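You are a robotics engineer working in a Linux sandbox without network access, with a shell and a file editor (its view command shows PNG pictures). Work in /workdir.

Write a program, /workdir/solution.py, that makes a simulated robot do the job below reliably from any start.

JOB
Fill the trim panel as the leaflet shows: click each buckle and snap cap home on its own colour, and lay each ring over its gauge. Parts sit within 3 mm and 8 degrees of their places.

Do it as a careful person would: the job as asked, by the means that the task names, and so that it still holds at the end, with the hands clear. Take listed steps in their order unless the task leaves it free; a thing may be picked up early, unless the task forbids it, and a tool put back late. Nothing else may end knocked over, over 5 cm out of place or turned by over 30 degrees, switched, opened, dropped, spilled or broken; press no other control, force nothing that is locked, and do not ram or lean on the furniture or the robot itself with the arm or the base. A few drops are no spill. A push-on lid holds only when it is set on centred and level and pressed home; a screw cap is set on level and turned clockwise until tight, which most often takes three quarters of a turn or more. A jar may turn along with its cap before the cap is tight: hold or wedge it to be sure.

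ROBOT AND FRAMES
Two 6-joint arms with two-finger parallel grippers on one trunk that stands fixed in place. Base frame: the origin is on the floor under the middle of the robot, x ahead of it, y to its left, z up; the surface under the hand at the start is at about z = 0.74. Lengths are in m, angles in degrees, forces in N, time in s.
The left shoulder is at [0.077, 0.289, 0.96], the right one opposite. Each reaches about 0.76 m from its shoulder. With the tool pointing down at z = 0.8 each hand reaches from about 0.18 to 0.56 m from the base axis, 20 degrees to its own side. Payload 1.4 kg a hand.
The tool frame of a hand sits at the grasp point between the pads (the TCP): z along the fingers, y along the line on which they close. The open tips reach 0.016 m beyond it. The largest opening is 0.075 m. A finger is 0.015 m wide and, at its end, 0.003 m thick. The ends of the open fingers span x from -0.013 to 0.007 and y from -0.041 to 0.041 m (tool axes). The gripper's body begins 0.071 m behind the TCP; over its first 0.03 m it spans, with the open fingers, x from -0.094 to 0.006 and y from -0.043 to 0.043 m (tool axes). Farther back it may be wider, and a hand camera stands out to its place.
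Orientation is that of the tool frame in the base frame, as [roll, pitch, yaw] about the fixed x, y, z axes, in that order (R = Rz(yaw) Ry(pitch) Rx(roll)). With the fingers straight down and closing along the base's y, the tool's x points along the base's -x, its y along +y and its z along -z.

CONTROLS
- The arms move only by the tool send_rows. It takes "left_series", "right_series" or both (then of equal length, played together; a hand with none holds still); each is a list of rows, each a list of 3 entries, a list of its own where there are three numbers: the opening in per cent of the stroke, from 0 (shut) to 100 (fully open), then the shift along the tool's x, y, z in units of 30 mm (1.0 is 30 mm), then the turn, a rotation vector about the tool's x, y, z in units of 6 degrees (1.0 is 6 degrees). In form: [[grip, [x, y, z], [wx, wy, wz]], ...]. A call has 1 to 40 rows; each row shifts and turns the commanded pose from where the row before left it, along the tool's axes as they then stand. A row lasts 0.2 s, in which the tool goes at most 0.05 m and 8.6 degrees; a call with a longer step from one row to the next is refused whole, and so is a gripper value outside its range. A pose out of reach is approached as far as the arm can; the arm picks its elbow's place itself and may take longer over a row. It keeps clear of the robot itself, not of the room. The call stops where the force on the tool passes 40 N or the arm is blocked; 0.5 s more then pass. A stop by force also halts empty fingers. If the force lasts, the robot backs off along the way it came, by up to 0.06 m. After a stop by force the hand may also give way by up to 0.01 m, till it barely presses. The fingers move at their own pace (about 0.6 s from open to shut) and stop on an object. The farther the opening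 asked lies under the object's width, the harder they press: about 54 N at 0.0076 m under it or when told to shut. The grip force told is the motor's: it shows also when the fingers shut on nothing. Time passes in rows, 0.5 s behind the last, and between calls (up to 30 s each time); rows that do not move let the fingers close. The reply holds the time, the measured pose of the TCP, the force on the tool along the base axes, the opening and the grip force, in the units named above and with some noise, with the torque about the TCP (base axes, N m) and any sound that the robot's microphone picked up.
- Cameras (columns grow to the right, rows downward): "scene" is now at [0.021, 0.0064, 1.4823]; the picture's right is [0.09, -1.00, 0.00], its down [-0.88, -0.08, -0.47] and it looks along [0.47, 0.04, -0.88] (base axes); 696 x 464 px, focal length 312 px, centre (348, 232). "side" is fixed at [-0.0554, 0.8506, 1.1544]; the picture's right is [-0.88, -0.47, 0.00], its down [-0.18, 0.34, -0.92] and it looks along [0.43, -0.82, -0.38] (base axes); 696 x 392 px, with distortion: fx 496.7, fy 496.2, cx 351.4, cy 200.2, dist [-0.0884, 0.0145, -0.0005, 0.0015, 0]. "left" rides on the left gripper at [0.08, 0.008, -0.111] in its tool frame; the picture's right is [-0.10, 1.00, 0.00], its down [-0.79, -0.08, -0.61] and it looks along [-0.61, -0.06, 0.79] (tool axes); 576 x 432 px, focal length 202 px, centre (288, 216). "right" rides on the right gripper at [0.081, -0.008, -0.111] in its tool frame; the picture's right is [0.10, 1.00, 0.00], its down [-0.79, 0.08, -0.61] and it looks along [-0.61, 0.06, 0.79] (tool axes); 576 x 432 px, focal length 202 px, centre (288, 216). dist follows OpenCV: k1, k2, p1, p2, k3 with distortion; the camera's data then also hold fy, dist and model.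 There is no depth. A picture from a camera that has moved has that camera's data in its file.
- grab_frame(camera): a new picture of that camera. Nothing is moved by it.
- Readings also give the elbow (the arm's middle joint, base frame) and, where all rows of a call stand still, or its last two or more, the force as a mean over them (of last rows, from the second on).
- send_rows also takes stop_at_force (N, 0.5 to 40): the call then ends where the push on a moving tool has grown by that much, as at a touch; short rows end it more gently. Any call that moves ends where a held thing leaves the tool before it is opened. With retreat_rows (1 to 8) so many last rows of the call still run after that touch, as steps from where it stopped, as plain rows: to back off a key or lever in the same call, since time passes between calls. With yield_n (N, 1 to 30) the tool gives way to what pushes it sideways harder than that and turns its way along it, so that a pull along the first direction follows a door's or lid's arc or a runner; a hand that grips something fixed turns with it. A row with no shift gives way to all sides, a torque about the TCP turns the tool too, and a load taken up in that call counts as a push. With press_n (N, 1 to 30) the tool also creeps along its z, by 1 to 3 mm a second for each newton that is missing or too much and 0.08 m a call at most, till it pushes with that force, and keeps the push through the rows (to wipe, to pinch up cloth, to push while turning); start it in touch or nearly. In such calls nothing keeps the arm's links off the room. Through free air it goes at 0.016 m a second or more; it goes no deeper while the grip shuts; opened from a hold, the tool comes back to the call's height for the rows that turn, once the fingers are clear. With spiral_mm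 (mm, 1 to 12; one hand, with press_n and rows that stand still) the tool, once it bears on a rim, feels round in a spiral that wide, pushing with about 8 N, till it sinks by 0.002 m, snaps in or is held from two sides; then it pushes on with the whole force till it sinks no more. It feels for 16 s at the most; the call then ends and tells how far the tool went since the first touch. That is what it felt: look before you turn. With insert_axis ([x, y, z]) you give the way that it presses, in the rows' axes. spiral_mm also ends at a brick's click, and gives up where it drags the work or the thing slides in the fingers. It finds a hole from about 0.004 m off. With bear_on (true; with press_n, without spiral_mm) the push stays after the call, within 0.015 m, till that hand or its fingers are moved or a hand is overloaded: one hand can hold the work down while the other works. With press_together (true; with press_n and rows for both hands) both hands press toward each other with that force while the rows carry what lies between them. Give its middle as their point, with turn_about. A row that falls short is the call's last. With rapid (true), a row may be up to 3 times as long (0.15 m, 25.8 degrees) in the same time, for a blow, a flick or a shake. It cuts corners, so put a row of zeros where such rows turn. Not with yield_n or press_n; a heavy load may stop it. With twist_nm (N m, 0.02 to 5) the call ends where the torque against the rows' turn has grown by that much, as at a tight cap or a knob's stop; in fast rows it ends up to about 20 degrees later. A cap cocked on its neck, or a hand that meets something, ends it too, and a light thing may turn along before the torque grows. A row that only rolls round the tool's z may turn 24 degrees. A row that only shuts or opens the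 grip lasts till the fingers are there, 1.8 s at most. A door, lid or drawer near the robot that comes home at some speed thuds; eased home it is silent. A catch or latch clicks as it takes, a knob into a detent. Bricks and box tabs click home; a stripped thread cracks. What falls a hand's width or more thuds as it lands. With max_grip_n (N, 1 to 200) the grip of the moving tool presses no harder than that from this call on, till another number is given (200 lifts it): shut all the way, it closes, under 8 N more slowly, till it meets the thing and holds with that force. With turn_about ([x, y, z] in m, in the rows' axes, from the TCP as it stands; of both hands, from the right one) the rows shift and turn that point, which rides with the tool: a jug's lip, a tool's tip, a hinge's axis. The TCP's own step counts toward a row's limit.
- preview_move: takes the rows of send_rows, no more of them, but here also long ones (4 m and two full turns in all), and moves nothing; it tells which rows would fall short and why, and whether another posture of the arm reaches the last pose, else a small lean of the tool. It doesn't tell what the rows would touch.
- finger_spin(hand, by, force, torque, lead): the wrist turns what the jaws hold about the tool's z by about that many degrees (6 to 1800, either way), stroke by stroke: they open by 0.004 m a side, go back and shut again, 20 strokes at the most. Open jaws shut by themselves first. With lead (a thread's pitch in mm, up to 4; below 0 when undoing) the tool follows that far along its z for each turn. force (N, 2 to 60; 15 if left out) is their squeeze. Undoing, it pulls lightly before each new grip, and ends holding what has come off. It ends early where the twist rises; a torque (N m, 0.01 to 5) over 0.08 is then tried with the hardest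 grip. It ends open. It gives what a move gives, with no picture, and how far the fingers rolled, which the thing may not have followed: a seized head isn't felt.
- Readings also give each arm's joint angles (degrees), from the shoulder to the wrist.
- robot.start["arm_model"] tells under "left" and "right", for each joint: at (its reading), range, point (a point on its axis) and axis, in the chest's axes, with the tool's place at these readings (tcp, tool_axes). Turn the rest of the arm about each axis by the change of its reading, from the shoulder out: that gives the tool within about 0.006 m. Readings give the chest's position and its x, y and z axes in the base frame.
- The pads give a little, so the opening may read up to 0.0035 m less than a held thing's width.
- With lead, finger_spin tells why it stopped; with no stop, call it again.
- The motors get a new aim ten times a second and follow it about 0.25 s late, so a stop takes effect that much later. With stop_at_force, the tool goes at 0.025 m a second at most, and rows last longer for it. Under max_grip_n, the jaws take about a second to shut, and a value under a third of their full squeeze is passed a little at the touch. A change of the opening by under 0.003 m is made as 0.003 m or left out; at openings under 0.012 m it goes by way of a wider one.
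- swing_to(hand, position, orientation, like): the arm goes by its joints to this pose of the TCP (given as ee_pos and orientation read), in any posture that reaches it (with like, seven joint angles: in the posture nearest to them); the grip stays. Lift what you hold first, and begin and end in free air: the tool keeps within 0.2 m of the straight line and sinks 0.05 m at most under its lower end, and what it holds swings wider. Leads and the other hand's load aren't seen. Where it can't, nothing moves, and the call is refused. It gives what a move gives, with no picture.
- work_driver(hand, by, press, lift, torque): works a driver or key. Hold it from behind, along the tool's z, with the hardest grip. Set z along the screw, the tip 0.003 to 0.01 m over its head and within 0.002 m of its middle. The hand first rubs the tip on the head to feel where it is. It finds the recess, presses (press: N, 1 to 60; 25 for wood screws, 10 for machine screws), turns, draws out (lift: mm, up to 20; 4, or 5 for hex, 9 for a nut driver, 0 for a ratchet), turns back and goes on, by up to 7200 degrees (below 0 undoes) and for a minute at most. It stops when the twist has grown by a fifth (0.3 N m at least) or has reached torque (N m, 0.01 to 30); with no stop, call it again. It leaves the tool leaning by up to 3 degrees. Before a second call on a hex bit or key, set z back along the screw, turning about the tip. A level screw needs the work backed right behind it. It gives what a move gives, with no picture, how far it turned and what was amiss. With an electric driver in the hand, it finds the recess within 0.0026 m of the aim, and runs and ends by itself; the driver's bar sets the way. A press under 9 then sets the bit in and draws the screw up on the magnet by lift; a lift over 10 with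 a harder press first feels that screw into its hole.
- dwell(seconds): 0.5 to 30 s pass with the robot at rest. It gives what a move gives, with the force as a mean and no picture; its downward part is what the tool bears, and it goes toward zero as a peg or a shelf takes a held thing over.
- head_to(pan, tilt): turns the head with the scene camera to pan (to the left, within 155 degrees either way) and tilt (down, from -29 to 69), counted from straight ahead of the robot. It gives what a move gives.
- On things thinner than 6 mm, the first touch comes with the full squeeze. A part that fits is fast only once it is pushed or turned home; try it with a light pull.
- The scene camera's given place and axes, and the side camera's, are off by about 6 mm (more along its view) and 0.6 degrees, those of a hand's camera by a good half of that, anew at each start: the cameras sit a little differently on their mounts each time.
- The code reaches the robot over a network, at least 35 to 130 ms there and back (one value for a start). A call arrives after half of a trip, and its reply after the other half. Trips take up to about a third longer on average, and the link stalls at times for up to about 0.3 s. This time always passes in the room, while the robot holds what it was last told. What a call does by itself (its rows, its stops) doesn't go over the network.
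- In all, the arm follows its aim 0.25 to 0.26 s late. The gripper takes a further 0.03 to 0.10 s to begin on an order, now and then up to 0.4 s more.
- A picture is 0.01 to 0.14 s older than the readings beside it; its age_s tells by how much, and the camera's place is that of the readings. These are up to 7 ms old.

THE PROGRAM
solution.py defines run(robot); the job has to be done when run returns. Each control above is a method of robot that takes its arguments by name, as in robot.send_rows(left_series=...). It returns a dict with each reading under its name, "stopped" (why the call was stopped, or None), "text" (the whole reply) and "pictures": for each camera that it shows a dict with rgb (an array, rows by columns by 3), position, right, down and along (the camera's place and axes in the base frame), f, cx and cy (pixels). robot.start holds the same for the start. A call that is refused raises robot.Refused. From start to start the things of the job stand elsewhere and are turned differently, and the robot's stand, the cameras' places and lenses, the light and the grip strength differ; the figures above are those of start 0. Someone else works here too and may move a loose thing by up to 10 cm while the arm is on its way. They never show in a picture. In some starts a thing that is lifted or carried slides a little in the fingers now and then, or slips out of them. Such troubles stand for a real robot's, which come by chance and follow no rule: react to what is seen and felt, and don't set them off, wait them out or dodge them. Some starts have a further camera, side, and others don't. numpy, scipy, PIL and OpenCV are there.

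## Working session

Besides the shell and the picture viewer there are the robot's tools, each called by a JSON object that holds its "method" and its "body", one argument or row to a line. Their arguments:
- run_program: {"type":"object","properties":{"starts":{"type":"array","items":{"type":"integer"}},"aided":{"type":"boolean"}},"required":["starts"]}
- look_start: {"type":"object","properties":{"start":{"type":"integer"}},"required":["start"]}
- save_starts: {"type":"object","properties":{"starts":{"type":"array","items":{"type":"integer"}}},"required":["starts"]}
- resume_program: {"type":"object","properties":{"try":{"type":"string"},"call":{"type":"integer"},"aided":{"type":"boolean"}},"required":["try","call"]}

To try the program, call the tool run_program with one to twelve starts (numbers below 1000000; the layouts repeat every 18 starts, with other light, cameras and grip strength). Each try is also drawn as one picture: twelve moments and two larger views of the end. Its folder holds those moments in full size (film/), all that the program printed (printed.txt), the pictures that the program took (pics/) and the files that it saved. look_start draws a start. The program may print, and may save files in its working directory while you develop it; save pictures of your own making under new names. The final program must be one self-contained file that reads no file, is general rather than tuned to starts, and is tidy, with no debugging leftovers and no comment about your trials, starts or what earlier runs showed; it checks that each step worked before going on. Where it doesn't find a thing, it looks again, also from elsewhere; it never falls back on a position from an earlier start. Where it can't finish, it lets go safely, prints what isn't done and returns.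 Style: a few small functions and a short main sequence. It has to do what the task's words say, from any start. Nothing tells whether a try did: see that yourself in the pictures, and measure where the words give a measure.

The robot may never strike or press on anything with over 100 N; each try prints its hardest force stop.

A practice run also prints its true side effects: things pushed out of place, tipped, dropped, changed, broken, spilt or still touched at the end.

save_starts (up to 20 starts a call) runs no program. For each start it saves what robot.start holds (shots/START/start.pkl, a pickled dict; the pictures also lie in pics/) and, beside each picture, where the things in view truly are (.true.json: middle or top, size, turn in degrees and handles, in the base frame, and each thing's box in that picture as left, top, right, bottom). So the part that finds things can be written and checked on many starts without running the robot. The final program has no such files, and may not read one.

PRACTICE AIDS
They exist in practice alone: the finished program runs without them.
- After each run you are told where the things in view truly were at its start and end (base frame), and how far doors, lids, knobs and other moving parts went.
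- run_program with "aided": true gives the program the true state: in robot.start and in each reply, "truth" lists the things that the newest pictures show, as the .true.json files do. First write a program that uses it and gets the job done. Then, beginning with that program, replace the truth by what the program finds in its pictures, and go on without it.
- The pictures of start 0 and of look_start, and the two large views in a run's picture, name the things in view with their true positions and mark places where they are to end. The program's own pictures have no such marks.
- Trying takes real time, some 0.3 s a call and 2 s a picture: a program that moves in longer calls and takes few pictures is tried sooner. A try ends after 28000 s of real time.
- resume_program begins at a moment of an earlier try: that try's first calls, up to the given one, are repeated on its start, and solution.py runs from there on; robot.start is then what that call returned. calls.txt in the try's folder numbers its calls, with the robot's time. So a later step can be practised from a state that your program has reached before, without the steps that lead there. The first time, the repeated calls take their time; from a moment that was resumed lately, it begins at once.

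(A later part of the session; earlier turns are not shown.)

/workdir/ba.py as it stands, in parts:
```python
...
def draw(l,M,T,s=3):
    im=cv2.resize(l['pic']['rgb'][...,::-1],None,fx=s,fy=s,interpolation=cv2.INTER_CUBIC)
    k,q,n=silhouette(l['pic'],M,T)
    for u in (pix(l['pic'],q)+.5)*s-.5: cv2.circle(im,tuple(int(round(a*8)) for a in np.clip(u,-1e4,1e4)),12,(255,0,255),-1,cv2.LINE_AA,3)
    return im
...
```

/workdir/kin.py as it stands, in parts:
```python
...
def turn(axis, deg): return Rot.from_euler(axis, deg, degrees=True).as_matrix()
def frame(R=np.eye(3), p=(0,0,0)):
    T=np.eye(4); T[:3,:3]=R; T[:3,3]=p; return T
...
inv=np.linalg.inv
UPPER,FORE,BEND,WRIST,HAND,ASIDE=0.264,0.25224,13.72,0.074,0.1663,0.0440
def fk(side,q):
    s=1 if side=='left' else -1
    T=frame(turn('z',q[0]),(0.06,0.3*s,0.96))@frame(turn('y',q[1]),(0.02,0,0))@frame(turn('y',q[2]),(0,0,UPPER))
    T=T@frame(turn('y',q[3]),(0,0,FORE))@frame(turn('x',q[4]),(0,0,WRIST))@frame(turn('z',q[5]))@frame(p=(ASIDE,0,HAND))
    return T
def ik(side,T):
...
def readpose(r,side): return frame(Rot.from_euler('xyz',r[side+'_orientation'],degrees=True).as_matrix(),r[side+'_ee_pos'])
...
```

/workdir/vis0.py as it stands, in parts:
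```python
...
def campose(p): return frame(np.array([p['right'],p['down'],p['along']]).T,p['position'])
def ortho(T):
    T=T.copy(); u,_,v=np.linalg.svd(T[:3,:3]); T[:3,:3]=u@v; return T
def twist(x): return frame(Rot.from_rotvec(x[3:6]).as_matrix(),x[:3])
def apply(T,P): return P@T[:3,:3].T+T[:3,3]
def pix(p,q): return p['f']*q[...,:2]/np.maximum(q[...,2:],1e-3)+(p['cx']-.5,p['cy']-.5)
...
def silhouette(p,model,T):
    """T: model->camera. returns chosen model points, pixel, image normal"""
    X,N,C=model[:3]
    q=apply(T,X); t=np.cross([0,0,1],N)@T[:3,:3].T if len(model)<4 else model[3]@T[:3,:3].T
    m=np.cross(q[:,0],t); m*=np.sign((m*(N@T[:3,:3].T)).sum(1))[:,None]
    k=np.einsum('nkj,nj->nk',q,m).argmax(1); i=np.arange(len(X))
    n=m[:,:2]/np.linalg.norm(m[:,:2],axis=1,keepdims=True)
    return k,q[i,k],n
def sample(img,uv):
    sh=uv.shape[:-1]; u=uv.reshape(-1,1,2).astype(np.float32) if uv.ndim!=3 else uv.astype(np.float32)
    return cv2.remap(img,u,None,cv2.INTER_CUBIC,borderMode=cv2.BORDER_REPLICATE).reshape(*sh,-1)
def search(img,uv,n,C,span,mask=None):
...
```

View /workdir/v/a.png

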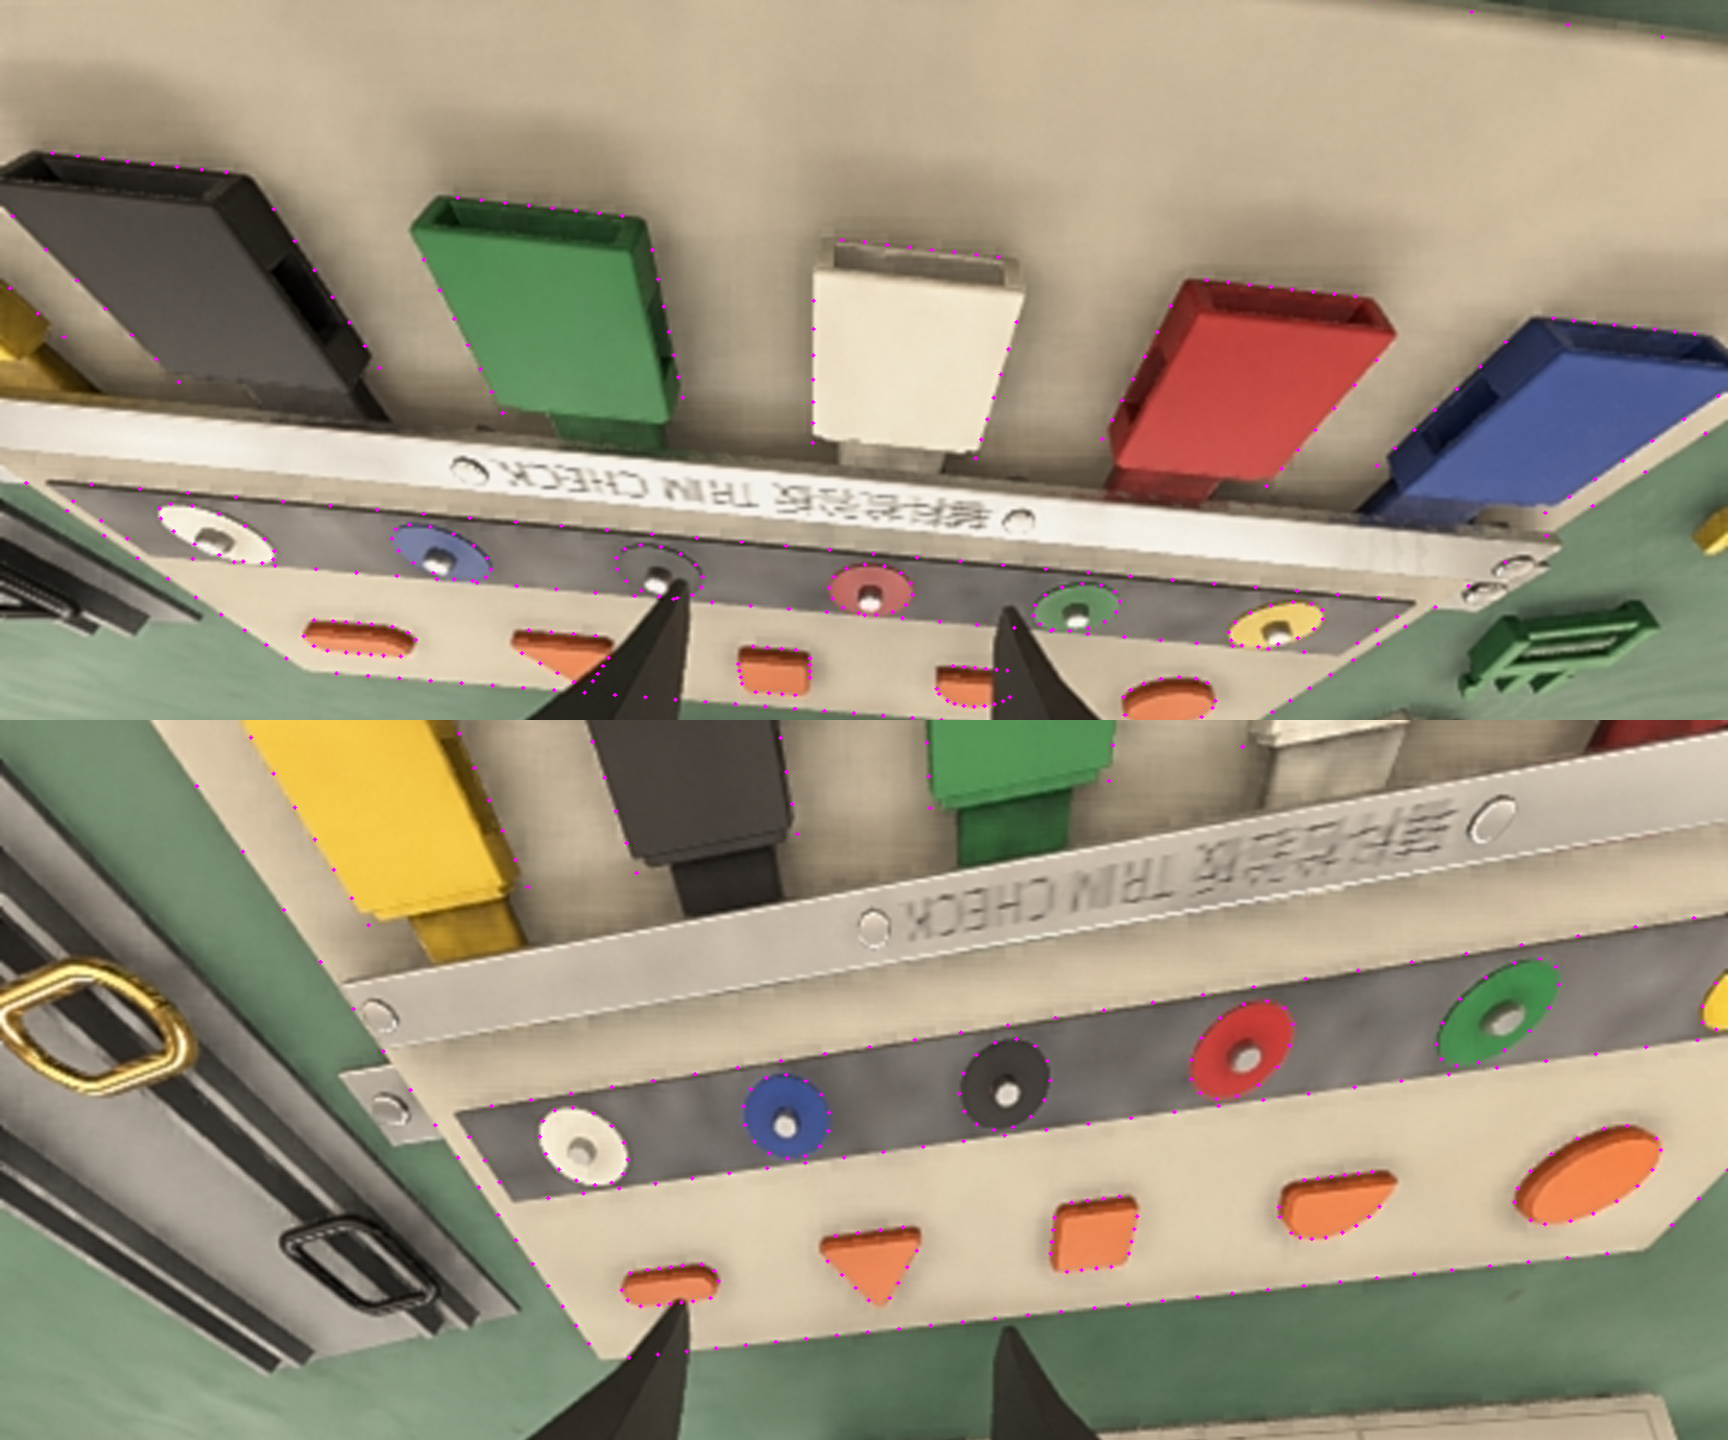

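```bash
cd /workdir; cat > kc.py <<'EOF'
from vis0 import *
from scipy.optimize import least_squares
np.set_printoptions(precision=2,suppress=True,linewidth=190)
log=[l for l in pickle.load(open('runs/007_start0/log.pkl','rb')) if l['tag'] in('panel',)]
v,Ts=pickle.load(open('T1.pkl','rb'))
def untw(T): return np.r_[T[:3,3]*1000,np.degrees(Rot.from_matrix(T[:3,:3]).as_rotvec())]
def tw(x): return twist(np.r_[x[:3]/1000,np.radians(x[3:])])
for l,T in zip(log,Ts):
    l['T']=T; l['pose']=readpose(l['r'],l['side']); l['q']=ik(l['side'],l['pose']); l['qc']=ik(l['side'],l['cmd'])
    l['mount']=inv(l['pose'])@ortho(campose(l['pic']))
for side in('left','right'):
    ms=np.array([untw(l['mount']) for l in log if l['side']==side]); print(side,ms.mean(0),ms.std(0))
MOUNT={s:tw(np.mean([untw(l['mount']) for l in log if l['side']==s],0)) for s in('left','right')}
for l in log:
    l['pose']=ortho(campose(l['pic']))@inv(MOUNT[l['side']]); l['q']=ik(l['side'],l['pose'])
def grav(side,q):
    # rough gravity torques
    ms=[]; 
    def U(q):
        s=np.radians(np.cumsum(q[1:4])); T=fk(side,q)
        z1=UPPER*np.cos(s[0]); z2=z1+FORE*np.cos(s[1]); z3=(T@[-0.03,0,-0.11,1])[2]-0.96
        return 9.81*(1.2*z1*.5+1.0*(z1+z2)/2+0.6*z2+0.9*z3)
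    return np.array([(U(q+e*.01)-U(q-e*.01))/np.radians(.02) for e in np.eye(6)])
for l in log: l['g']=grav(l['side'],l['q'])
def res(x,mode,full=False):
    PAN=frame(turn('z',x[3]),(x[0]/1000,x[1]/1000,0.743+x[2]/1000)); out=[]
    for l in log:
        y=x[4:34] if l['side']=='left' else x[34:64]
        dq=y[6:12]+y[12:18]*l['g']*mode[0]+y[18:24]*np.clip((l['qc']-l['q'])/.3,-1,1)*mode[1]+y[24:30]*np.tanh(l['g']/.1)*mode[2]
        true=PAN@inv(l['T'])@inv(MOUNT[l['side']]@tw(y[:6]))
        if full: out.append(np.r_[ik(l['side'],true)-l['q']-dq,untw(inv(true)@fk(l['side'],l['q']+dq))])
        else: out.append(untw(inv(true)@fk(l['side'],l['q']+dq))*[1,1,1,4,4,4])
    if full: return np.array(out)
    return np.r_[np.ravel(out),x[2]/1,x[4:]*.1]
x=np.zeros(64); x[:2]=458,62
for mode in((0,0,0),(1,0,0),(1,1,0),(1,0,1),(1,1,1)):
    r=least_squares(res,x,args=(mode,),loss='soft_l1',max_nfev=12); x=r.x
    F=res(x,mode,True)
    print(mode,'rms joint',F[:,:6].std(0),'rms pose',F[:,6:].std(0),'panel',x[:4])
    print(x[4:34].reshape(5,6)); print(x[34:].reshape(5,6))
    if mode==(1,0,0):
        for l,f in list(zip(log,F))[:26]: print(l['q'].round(0),l['qc']-l['q'],f[:6],l['g'][1:5])
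EOF
time python3 kc.py
```

```text
left [  80.07    7.6  -111.09  -28.51  -31.37   91.69] [0.16 0.21 0.13 0.05 0.05 0.03]
right [  80.42   -7.6  -111.69  -30.6   -27.73   81.  ] [0.27 0.19 0.2  0.04 0.04 0.03]
(0, 0, 0) rms joint [0.19 1.06 2.11 1.24 0.21 0.24] rms pose [1.37 1.77 1.52 0.21 0.28 0.19] panel [455.28  60.09   0.31   1.09]
[[ 0.41 -0.05 -0.03 -0.32 -0.24  0.08]
 [ 1.21  1.   -0.3  -0.49 -0.99  1.2 ]
 [ 0.    0.    0.    0.    0.    0.  ]
 [-0.   -0.    0.   -0.   -0.   -0.  ]
 [ 0.    0.    0.    0.   -0.    0.  ]]
[[ 0.9   1.    1.55  0.44  0.62 -0.75]
 [ 0.8   2.54 -2.47 -1.52  0.43  1.2 ]
 [ 0.    0.    0.    0.    0.    0.  ]
 [ 0.    0.    0.    0.    0.    0.  ]
 [ 0.    0.    0.    0.    0.    0.  ]]
(1, 0, 0) rms joint [0.12 0.26 0.48 0.33 0.16 0.11] rms pose [0.59 0.88 0.68 0.16 0.12 0.17] panel [446.38  53.19   0.53   0.21]
[[-0.53 -3.23 -1.17 -0.38  0.04 -0.19]
 [ 0.    0.44 -0.38 -0.39 -1.1   1.27]
 [ 0.   -0.   -0.07 -0.87 -1.43 -1.  ]
 [ 0.    0.    0.    0.   -0.   -0.  ]
 [-0.   -0.   -0.    0.   -0.   -0.  ]]
[[ 1.98 -7.75  3.49 -0.07  0.44 -0.65]
 [ 0.62 -0.08 -0.02 -1.16  0.37  1.74]
 [-0.   -0.03  0.02 -1.3  -1.31 -1.64]
 [ 0.    0.    0.    0.    0.    0.  ]
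 [ 0.    0.    0.    0.    0.    0.  ]]
[ -7.  47.  61.  67.  -1. -19.] [-0.29  1.55 -1.33  0.27 -0.97 -0.69] [ 0.19 -0.06 -0.22  0.35  0.3  -0.09] [-10.56  -4.72   0.     0.03]
[-13.  59.  36.  92.   0.  -4.] [-0.37  2.16 -2.43  1.58  0.55  0.56] [ 0.22  0.19 -0.47  0.18 -0.08 -0.26] [-11.54  -4.66   0.27   0.01]
[-34.  55.  45.  54. -26. -41.] [-0.23  1.46 -1.5  -0.75 -1.18 -0.59] [ 0.1  -0.18  0.35 -0.34  0.02  0.12] [-11.85  -5.3   -0.43  -0.13]
[-21.  42.  77.  24.   6.   8.] [ 0.18 -2.06  0.77 -0.71  1.03  0.46] [-0.15  0.04 -0.15  0.26 -0.2  -0.  ] [-10.29  -4.88  -0.58   0.03]
[-10.  33.  82.  33.   7.  13.] [ 0.06 -1.21  0.62  0.66  0.89  0.54] [ 0.04 -0.04 -0.35  0.44 -0.1  -0.09] [-9.38 -4.96 -0.49  0.03]
[-25.  33.  81.  37.   4.   7.] [-0.06 -1.19 -0.91  0.27 -0.66 -0.68] [-0.06  0.01  0.02  0.05  0.    0.07] [-9.36 -4.97 -0.45  0.02]
[-17.  17.  97.  53.  -5. -24.] [ 0.56 -1.28  0.5   0.87 -0.69 -0.44] [-0.05 -0.04 -0.01 -0.01  0.29  0.03] [-6.99 -4.65 -0.14  0.01]
[-49.  46.  56.  55. -22. -43.] [-0.18  1.35 -0.53  0.08 -1.24 -0.72] [ 0.09  0.03  0.23 -0.3  -0.05  0.15] [-10.97  -5.22  -0.37  -0.1 ]
[-45.  36.  79.  40. -27. -43.] [ 0.01 -1.75  1.01 -0.83 -1.01  0.52] [-0.05  0.11  0.16 -0.29 -0.01  0.1 ] [-9.61 -4.91 -0.41 -0.14]
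[-33.  26.  85.  50.  -6. -16.] [ 0.14 -1.64  0.71  0.91  0.43  0.43] [-0.17  0.1   0.01 -0.04 -0.23 -0.13] [-8.37 -4.87 -0.26 -0.02]
[-33.   5. 113.  34. -19. -32.] [ 0.34 -1.03  0.95 -1.23 -0.94 -0.58] [-0.09 -0.11  0.21 -0.33  0.14  0.15] [-5.52 -4.75 -0.42 -0.09]
[-32.  46.  54.  47.  -2.  -4.] [ 0.3   2.18 -2.45  1.67  0.57  0.43] [-0.18 -0.04 -0.08  0.1  -0.19  0.02] [-11.2   -5.39  -0.52  -0.01]
[-19.  28.  95.  51.  -1.   0.] [ 0.36 -1.38  0.19  0.64  0.68  0.75] [-0.14  0.16 -0.08  0.05 -0.12 -0.18] [-7.92 -4.11  0.02 -0.01]
[-41.  47.  53.  54.  -9. -19.] [-0.07  1.46 -1.14  1.03 -0.7  -0.45] [ 0.08  0.07  0.    0.   -0.07  0.08] [-11.19  -5.27  -0.4   -0.03]
[-28.  45.  58.  51. -11. -20.] [ 0.16 -2.05  1.22 -1.34 -0.56 -0.51] [-0.05 -0.    0.1  -0.07  0.07  0.08] [-10.88  -5.23  -0.4   -0.05]
[-24.  48.  58.  71.  -2. -38.] [ 0.28  1.33 -0.91  0.72  0.74 -0.78] [-0.03 -0.02  0.01 -0.01 -0.03  0.01] [-10.68  -4.72   0.04   0.06]
[-46.  48.  58.  58. -18. -45.] [ 0.3   1.48 -1.66 -0.72 -0.54 -0.27] [-0.09  0.06  0.2  -0.13 -0.05  0.09] [-10.92  -5.    -0.24  -0.07]
[-36.  36.  76.  57.  -8. -33.] [ 0.14 -0.88  0.13  0.75  0.78  0.82] [-0.07  0.18  0.03 -0.04 -0.17 -0.11] [-9.45 -4.69 -0.11  0.  ]
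[-13.  43.  56.  67.   1.   6.] [ 0.02  1.47 -1.02  0.46  0.91  0.82] [ 0.05 -0.15 -0.04  0.14 -0.18 -0.26] [-10.55  -5.03  -0.14  -0.01]
[-29.  24.  88.  44. -14. -27.] [-0.17 -1.55  1.07 -1.31 -1.07 -0.82] [ 0.05 -0.07  0.16 -0.14  0.11  0.06] [-8.18 -4.95 -0.37 -0.06]
[-33.  27.  91.  43.  -1.  -2.] [-0.3   1.12  0.87  0.88  0.97  0.74] [ 0.16 -0.01 -0.04  0.02 -0.32 -0.15] [-8.3  -4.6  -0.24 -0.01]
[-33.  55.  45.  47.  -2.  -4.] [ 0.41  2.24 -2.26  1.11 -0.55 -0.65] [-0.13 -0.   -0.08  0.05  0.16  0.2 ] [-11.97  -5.4   -0.52  -0.01]
[-8. 31. 83. 51. -2. -7.] [-0.21 -1.56  0.38  1.08  0.56  0.48] [ 0.12  0.03 -0.06  0.02  0.08 -0.14] [-8.82 -4.74 -0.2  -0.01]
[-33.  22.  97.  24.  -2.  -4.] [-0.1  -1.76  0.96 -0.95 -0.74  0.72] [-0.02  0.03  0.03 -0.09 -0.01  0.02] [-7.93 -4.94 -0.6  -0.01]
[ -8.  23.  99.  37.  -5. -13.] [ 0.19  1.19 -0.96  0.68 -0.38 -0.65] [ 0.12 -0.12  0.   -0.09  0.43  0.02] [-7.63 -4.48 -0.29 -0.01]
[-31.  36.  72.  41. -12. -20.] [-0.19  2.04 -1.63  0.86 -0.93 -0.68] [ 0.09 -0.25  0.28 -0.28  0.05  0.1 ] [-9.93 -5.23 -0.51 -0.05]
(1, 1, 0) rms joint [0.09 0.28 0.51 0.35 0.12 0.07] rms pose [0.48 0.61 0.58 0.12 0.12 0.11] panel [446.2   53.27   0.53   0.26]
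[[ 0.05 -2.91 -1.41 -0.41 -0.17  0.06]
 [ 0.04  0.26 -0.25 -0.42 -1.11  0.9 ]
 [ 0.   -0.02 -0.07 -0.71 -0.59 -1.06]
 [-0.14 -0.06 -0.02 -0.02 -0.14 -0.07]
 [-0.   -0.   -0.   -0.   -0.    0.  ]]
[[ 1.16 -7.3   2.9  -0.08  0.82 -1.04]
 [ 0.55 -0.15 -0.55 -1.28  0.4   2.22]
 [-0.   -0.05 -0.11 -1.07 -1.02 -0.22]
 [-0.12 -0.11 -0.07 -0.02 -0.08 -0.09]
 [ 0.    0.    0.    0.    0.    0.  ]]
(1, 0, 1) rms joint [0.12 0.27 0.48 0.34 0.15 0.11] rms pose [0.58 0.86 0.68 0.15 0.12 0.16] panel [446.38  53.16   0.54   0.22]
[[-0.73 -3.29 -1.18 -0.38  0.08 -0.25]
 [-0.    0.21 -0.17 -0.39 -1.11  1.33]
 [-0.   -0.   -0.06 -0.75 -0.36 -0.19]
 [ 0.   -0.   -0.    0.    0.    0.  ]
 [ 0.   -0.21  0.17 -0.06 -0.14 -1.88]]
[[ 2.04 -7.72  3.32 -0.04  0.47 -0.62]
 [ 0.61 -0.03 -0.01 -1.19  0.41  1.71]
 [ 0.   -0.03  0.02 -0.84  0.54 -0.25]
 [ 0.   -0.   -0.   -0.    0.    0.  ]
 [-0.    0.03  0.01 -0.13 -0.25 -2.56]]
(1, 1, 1) rms joint [0.09 0.28 0.51 0.36 0.12 0.07] rms pose [0.45 0.59 0.58 0.11 0.12 0.11] panel [446.19  53.2    0.55   0.27]
[[ 0.03 -2.94 -1.42 -0.41 -0.24  0.07]
 [ 0.04  0.13 -0.12 -0.4  -1.16  0.84]
 [-0.   -0.02 -0.06 -0.45 -3.3  -0.24]
 [-0.15 -0.07 -0.03 -0.04 -0.14 -0.05]
 [ 0.   -0.13  0.12 -0.12  0.36 -2.48]]
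[[ 1.12 -7.29  2.86 -0.08  0.86 -1.02]
 [ 0.55 -0.07 -0.27 -1.26  0.44  2.22]
 [-0.   -0.05 -0.1  -0.71 -1.89 -0.04]
 [-0.12 -0.1  -0.06 -0.03 -0.08 -0.09]
 [ 0.    0.07  0.27 -0.1   0.12 -0.44]]
real	0m32.063s
user	0m35.207s
sys	0m0.136s
```

```bash
cd /workdir; cat > t1.py <<'EOF'
from vis0 import *
np.set_printoptions(precision=2,suppress=True,linewidth=190)
def untw(T): return np.r_[T[:3,3]*1000,np.degrees(Rot.from_matrix(T[:3,:3]).as_rotvec())]
rows=[]
for side in('left','right'):
  ims=[]
  for i in range(0,18,3):
    s=pickle.load(open(f'shots/{i}/start.pkl','rb')); p=s['pictures'][side]
    m=inv(readpose(s,side))@ortho(campose(p)); print(side,i,untw(m),p['f'])
    im=cv2.resize(p['rgb'][170:300,200:380,::-1],None,fx=3,fy=3,interpolation=cv2.INTER_CUBIC)
    for y in(-.0375,.0375):
      for x in (0.007,-0.013,0):
        u=(pix(p,apply(inv(m),np.array([x,y,.016])))-(200,170)+.5)*3
        cv2.circle(im,tuple(u.astype(int)),2,(255,0,255),-1)
    ims.append(im)
  rows+=[np.hstack(ims[:3]),np.hstack(ims[3:])]
cv2.imwrite('v/a.png',np.vstack(rows))
EOF
python3 t1.py
```

```text
left 0 [  80.22    7.34 -111.13  -28.49  -31.34   91.65] 201.9
left 3 [  80.27    7.81 -111.22  -28.44  -31.31   91.69] 201.9
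left 6 [  80.68    7.72 -111.42  -28.49  -31.37   91.76] 201.9
left 9 [  80.29    7.58 -111.18  -28.46  -31.26   91.8 ] 201.9
left 12 [  80.65    7.89 -111.31  -28.43  -31.43   91.83] 201.9
left 15 [  80.75    8.33 -111.44  -28.43  -31.33   91.77] 201.9
right 0 [  80.62   -7.71 -111.67  -30.61  -27.8    81.03] 201.9
right 3 [  80.85   -8.31 -111.55  -30.48  -27.71   81.05] 201.9
right 6 [  80.16   -7.92 -111.86  -30.63  -27.71   81.11] 201.9
right 9 [  80.68   -7.73 -112.    -30.58  -27.56   81.08] 201.9
right 12 [  80.37   -7.46 -111.89  -30.62  -27.75   81.15] 201.9
right 15 [  79.76   -8.18 -111.6   -30.56  -27.56   81.14] 201.9
```

View /workdir/v/a.png

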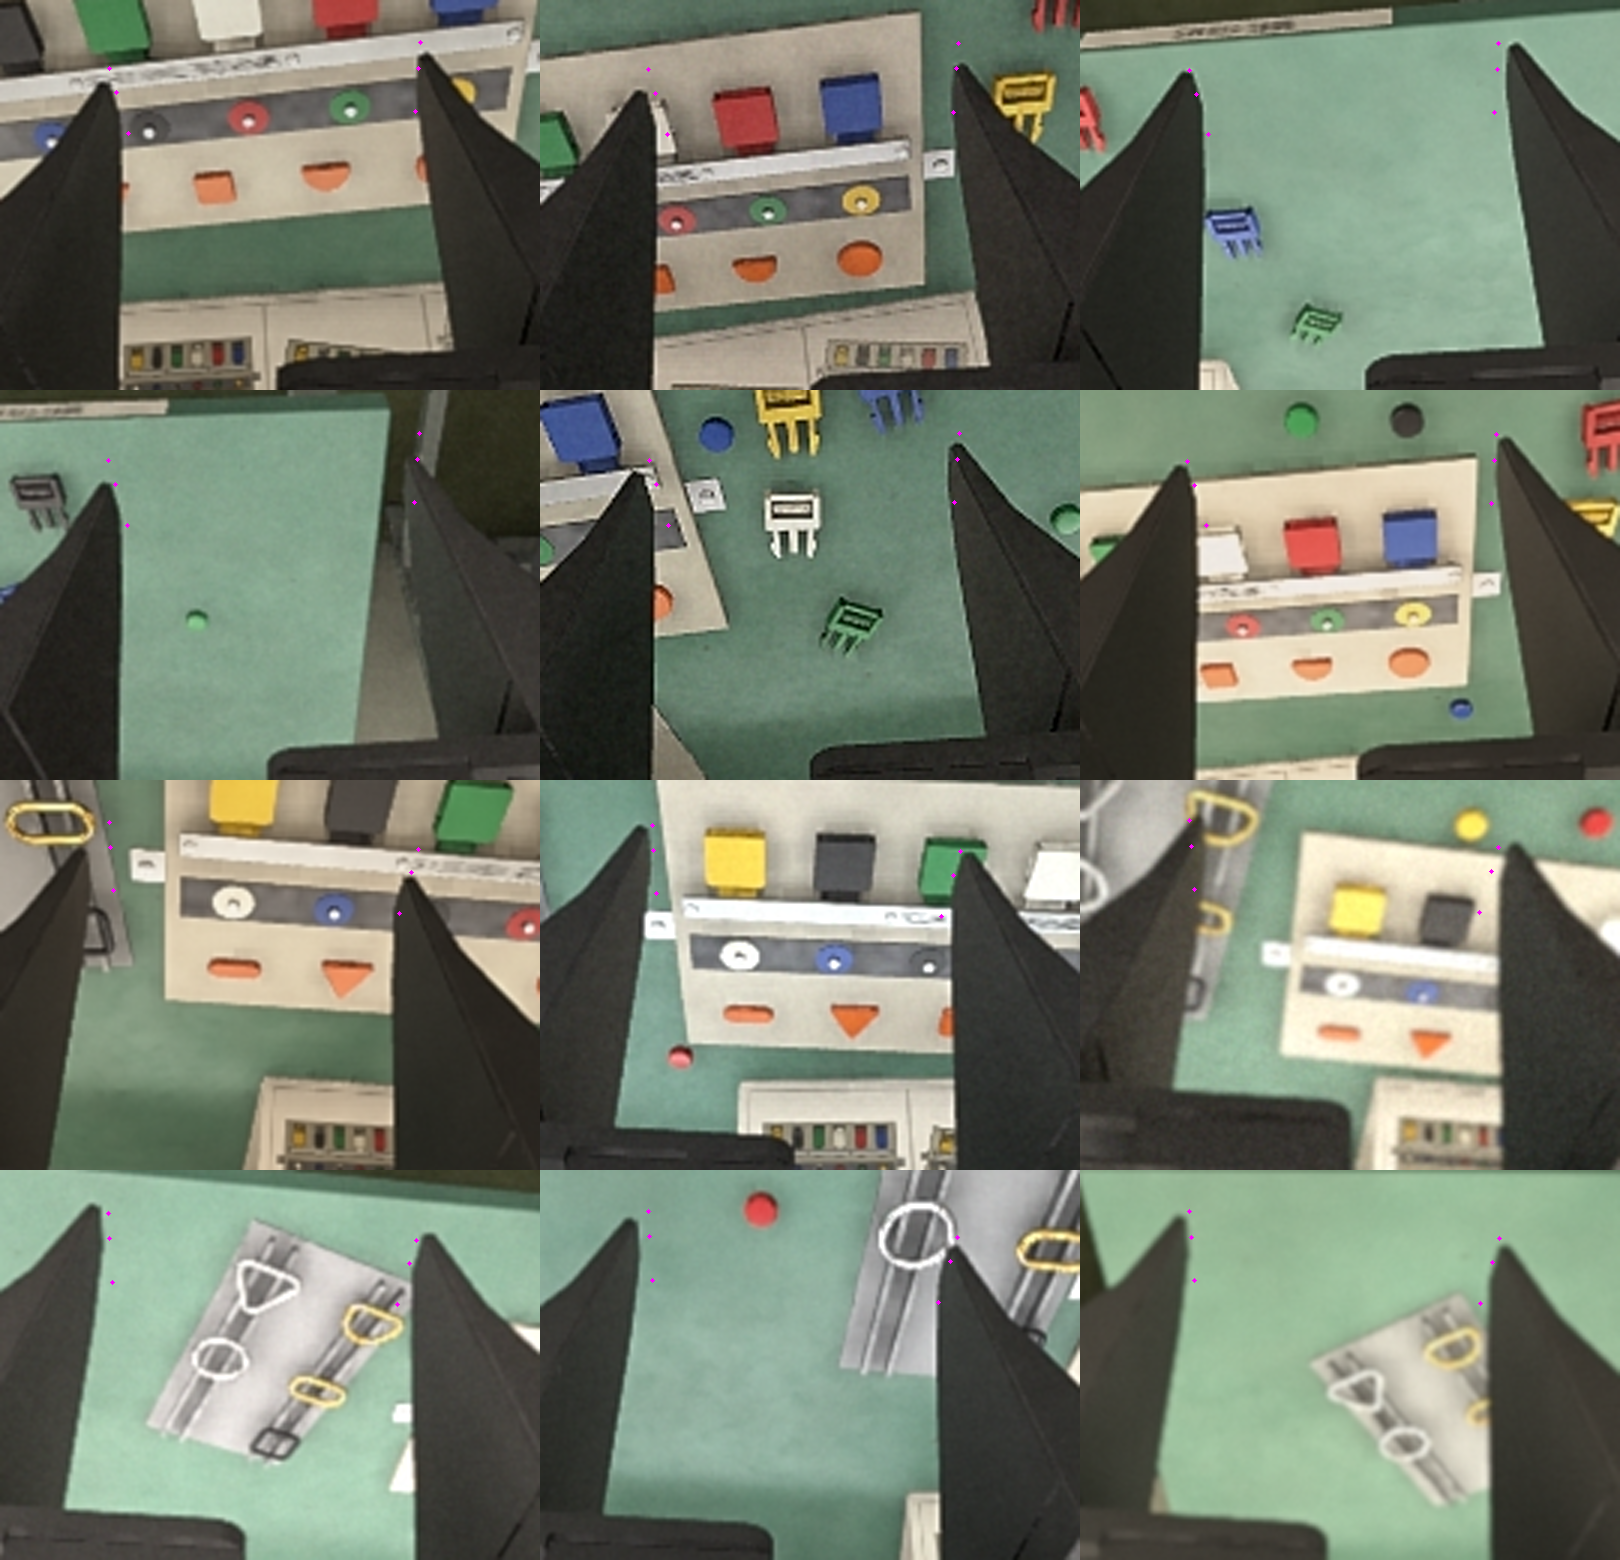

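```bash
cd /workdir; python3 -c "
import pickle,cv2,numpy as np
log=pickle.load(open('runs/007_start0/log.pkl','rb'))
def f(i): 
    im=log[i]['pic']['rgb'][180:330,140:450,::-1]
    im=(255*(im/255.)**0.6).astype(np.uint8)
    return cv2.resize(im,None,fx=2.8,fy=2.8,interpolation=cv2.INTER_CUBIC)
cv2.imwrite('v/a.png',np.vstack([np.hstack([f(38),f(79)]),np.hstack([f(40),f(81)]),np.hstack([f(42),f(83)])]))
"
```

```text
(no output)
```

View /workdir/v/a.png

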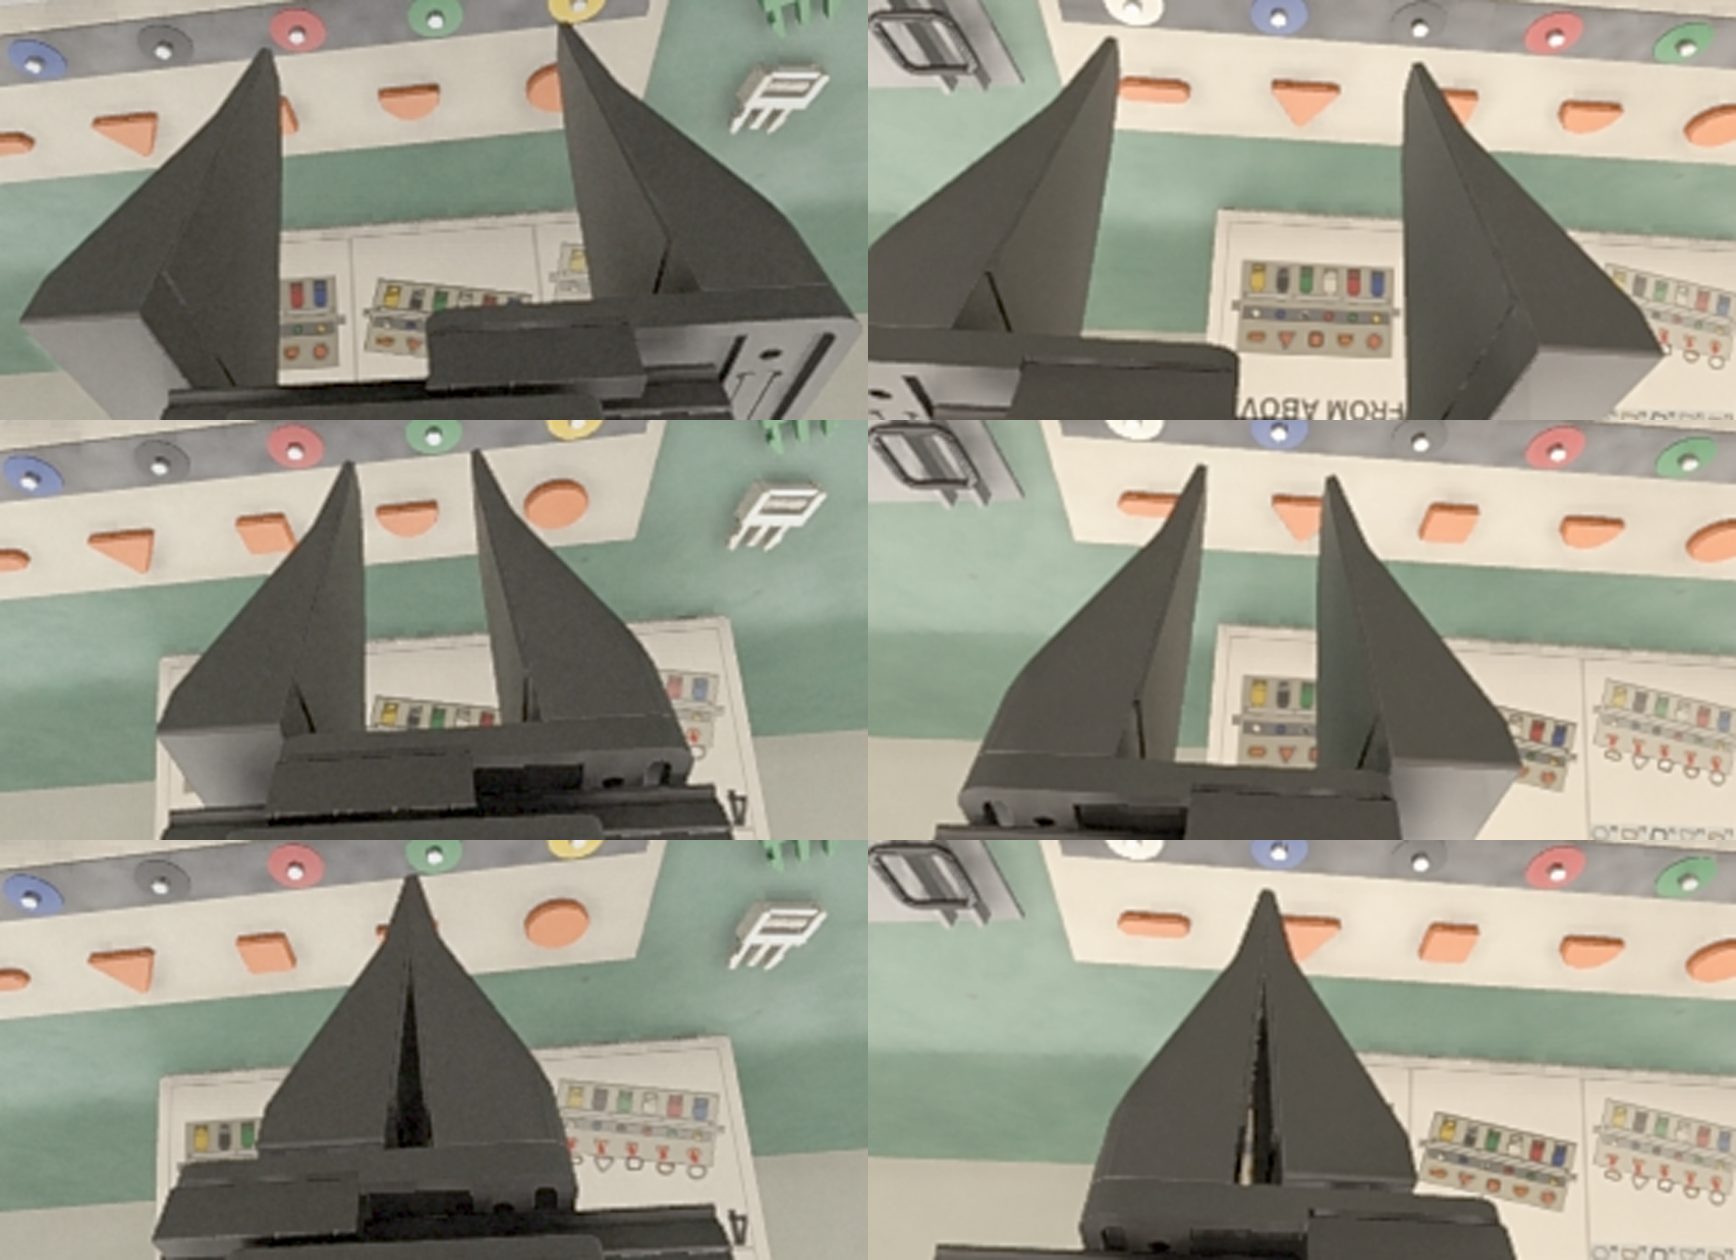

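```bash
cd /workdir; cat > fing.py <<'EOF'
from vis0 import *
from scipy.optimize import least_squares
np.set_printoptions(precision=2,suppress=True,linewidth=190)
def tw(x): return twist(np.r_[x[:3]/1000,np.radians(x[3:])])
def untw(T): return np.r_[T[:3,3]*1000,np.degrees(Rot.from_matrix(T[:3,:3]).as_rotvec())]
V0=np.array([(5,26,-45),(4,8,-12),(3,2,15),(3,0,15),(-10,0,2),(-40,0,-35)],float)
def fingers(V,w):
    X,N,D=[],[],[]
    for s in(-1,1):
        P=(V/1000+[0,w/2,0])*[1,s,1]
        for i,(n,out) in enumerate([(8,(0,s,0)),(8,(0,s,0)),(1,(1,0,1)),(4,(0,-s,0)),(8,(0,-s,0))]):
            for t in np.linspace(0,1,n+2)[1:-1]: X.append([P[i]+t*(P[i+1]-P[i])]); N.append(out); D.append(P[i+1]-P[i] if i!=2 else (0,1,0))
    return np.array(X),np.array(N,float),-np.ones((len(X),3))/3**.5,np.array(D,float)
NOM={'left':tw(np.array([80.4,7.8,-111.3,-28.46,-31.33,91.75])),'right':tw(np.array([80.4,-7.8,-111.7,-30.6,-27.7,81.08]))}
views=[];mounts=[]
for i in range(18):
    s=pickle.load(open(f'shots/{i}/start.pkl','rb'))
    for side in('left','right'):
        views.append(dict(pic=s['pictures'][side],w=0.075,m=len(mounts))); mounts.append(side)
for l in pickle.load(open('runs/007_start0/log.pkl','rb')):
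    if l['tag']=='grip' and l['r'][l['side']+'_width']>0.01: views.append(dict(pic=l['pic'],w=l['r'][l['side']+'_width'],m=int(l['side']=='right')))
for v in views: v['img']=v['pic']['rgb'].astype(np.float32)
V=V0.copy(); Y=np.zeros((len(mounts),6))
def Tof(v,Y): return inv(NOM[mounts[v['m']]]@tw(Y[v['m']]))
for v in views[:36]:
    M=fingers(V,v['w']); img=cv2.GaussianBlur(v['img'],(0,0),1.5); best=-1e9
    for dz in(-6,-3,0,3,6):
      k,q,n=silhouette(v['pic'],M,Tof(v,Y*0))
      c=np.array([(a,b,dz) for a in np.arange(-10,10.1) for b in np.arange(-10,10.1)])
      uv=pix(v['pic'],q[None]-c[:,None]/1000); g=np.clip(((sample(img,uv-n*1.5)-sample(img,uv+n*1.5))*M[2]).sum(-1),-30,30).sum(1)
      if g.max()>best: best=g.max(); Y[v['m'],:3]=c[g.argmax()]
for span in(5,5,4,3,3,2,2,2):
    rows=[];rhs=[];W=[]
    for v in views:
        p=v['pic'];T=Tof(v,Y);M=fingers(V,v['w']);k,q,n=silhouette(p,M,T);uv=pix(p,q)
        d,g=search(v['img'],uv,n,M[2],span); w=np.clip((g-4)/15,0,1)
        J=np.zeros((len(d),18+Y.size))
        for j in range(18): J[:,j]=((pix(p,apply(T,fingers(V+.01*np.eye(18)[j].reshape(6,3),v['w'])[0][:,0]))-uv)*n).sum(1)/.01
        for j in range(6):
            Y2=Y.copy();Y2[v['m'],j]+=.01; J[:,18+6*v['m']+j]=((pix(p,apply(Tof(v,Y2),M[0][:,0]))-uv)*n).sum(1)/.01
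        rows.append(J);rhs.append(d);W.append(w)
    J=np.vstack(rows);d=np.concatenate(rhs);w=np.concatenate(W)
    sv=np.full((6,3),5.); sv[:,2]=.3; sv[3:,1]=1; sv[2:4]=(5,1,1);sv[4:,2]=5;sv[1,2]=5
    pr=(0.3/np.r_[sv.ravel(),np.tile([3,3,3,.4,.4,.4],len(Y))])**2; cur=np.r_[(V-V0).ravel(),Y.ravel()]; x=cur*0
    for _ in range(4):
        ww=w/(1+((d-J@x)/(span/4))**2); x=np.linalg.solve(J.T@(J*ww[:,None])+np.diag(pr),J.T@(ww*d)-pr*cur)
    V+=x[:18].reshape(6,3);Y+=x[18:].reshape(-1,6)
print(V,np.median(abs(d-J@x)[w>.5])); print(Y[:4]); print(Y[0::2].mean(0),Y[1::2].mean(0),Y.std(0))
from ba import draw
ims=[]
for v in [views[i] for i in (0,1,31,38,42,13)]:
    ims.append(draw(v,fingers(V,v['w']),Tof(v,Y),4)[680:1160,720:1560])
cv2.imwrite('v/a.png',np.vstack([np.hstack(ims[i:i+2]) for i in(0,2,4)]))
EOF
python3 fing.py
```

```text
[[  5.69  21.27 -45.01]
 [  5.55   7.44 -11.67]
 [  5.39   2.82  14.96]
 [  4.86   0.4   16.48]
 [ -7.53  -0.18  13.75]
 [-44.65   1.66 -29.18]] 0.07754849651697213
[[ 0.91 -1.09 -0.84 -0.11 -0.34  0.22]
 [ 4.07 -5.    2.86  0.07  0.02  0.07]
 [-1.75  3.43 -3.87 -0.41  0.06 -0.02]
 [-1.14  0.95 -2.93  0.13  0.02  0.11]]
[-0.01  0.48 -1.29 -0.03 -0.02  0.06] [-0.54  0.18  0.49  0.   -0.08  0.03] [2.28 1.77 3.77 0.2  0.17 0.17]
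```

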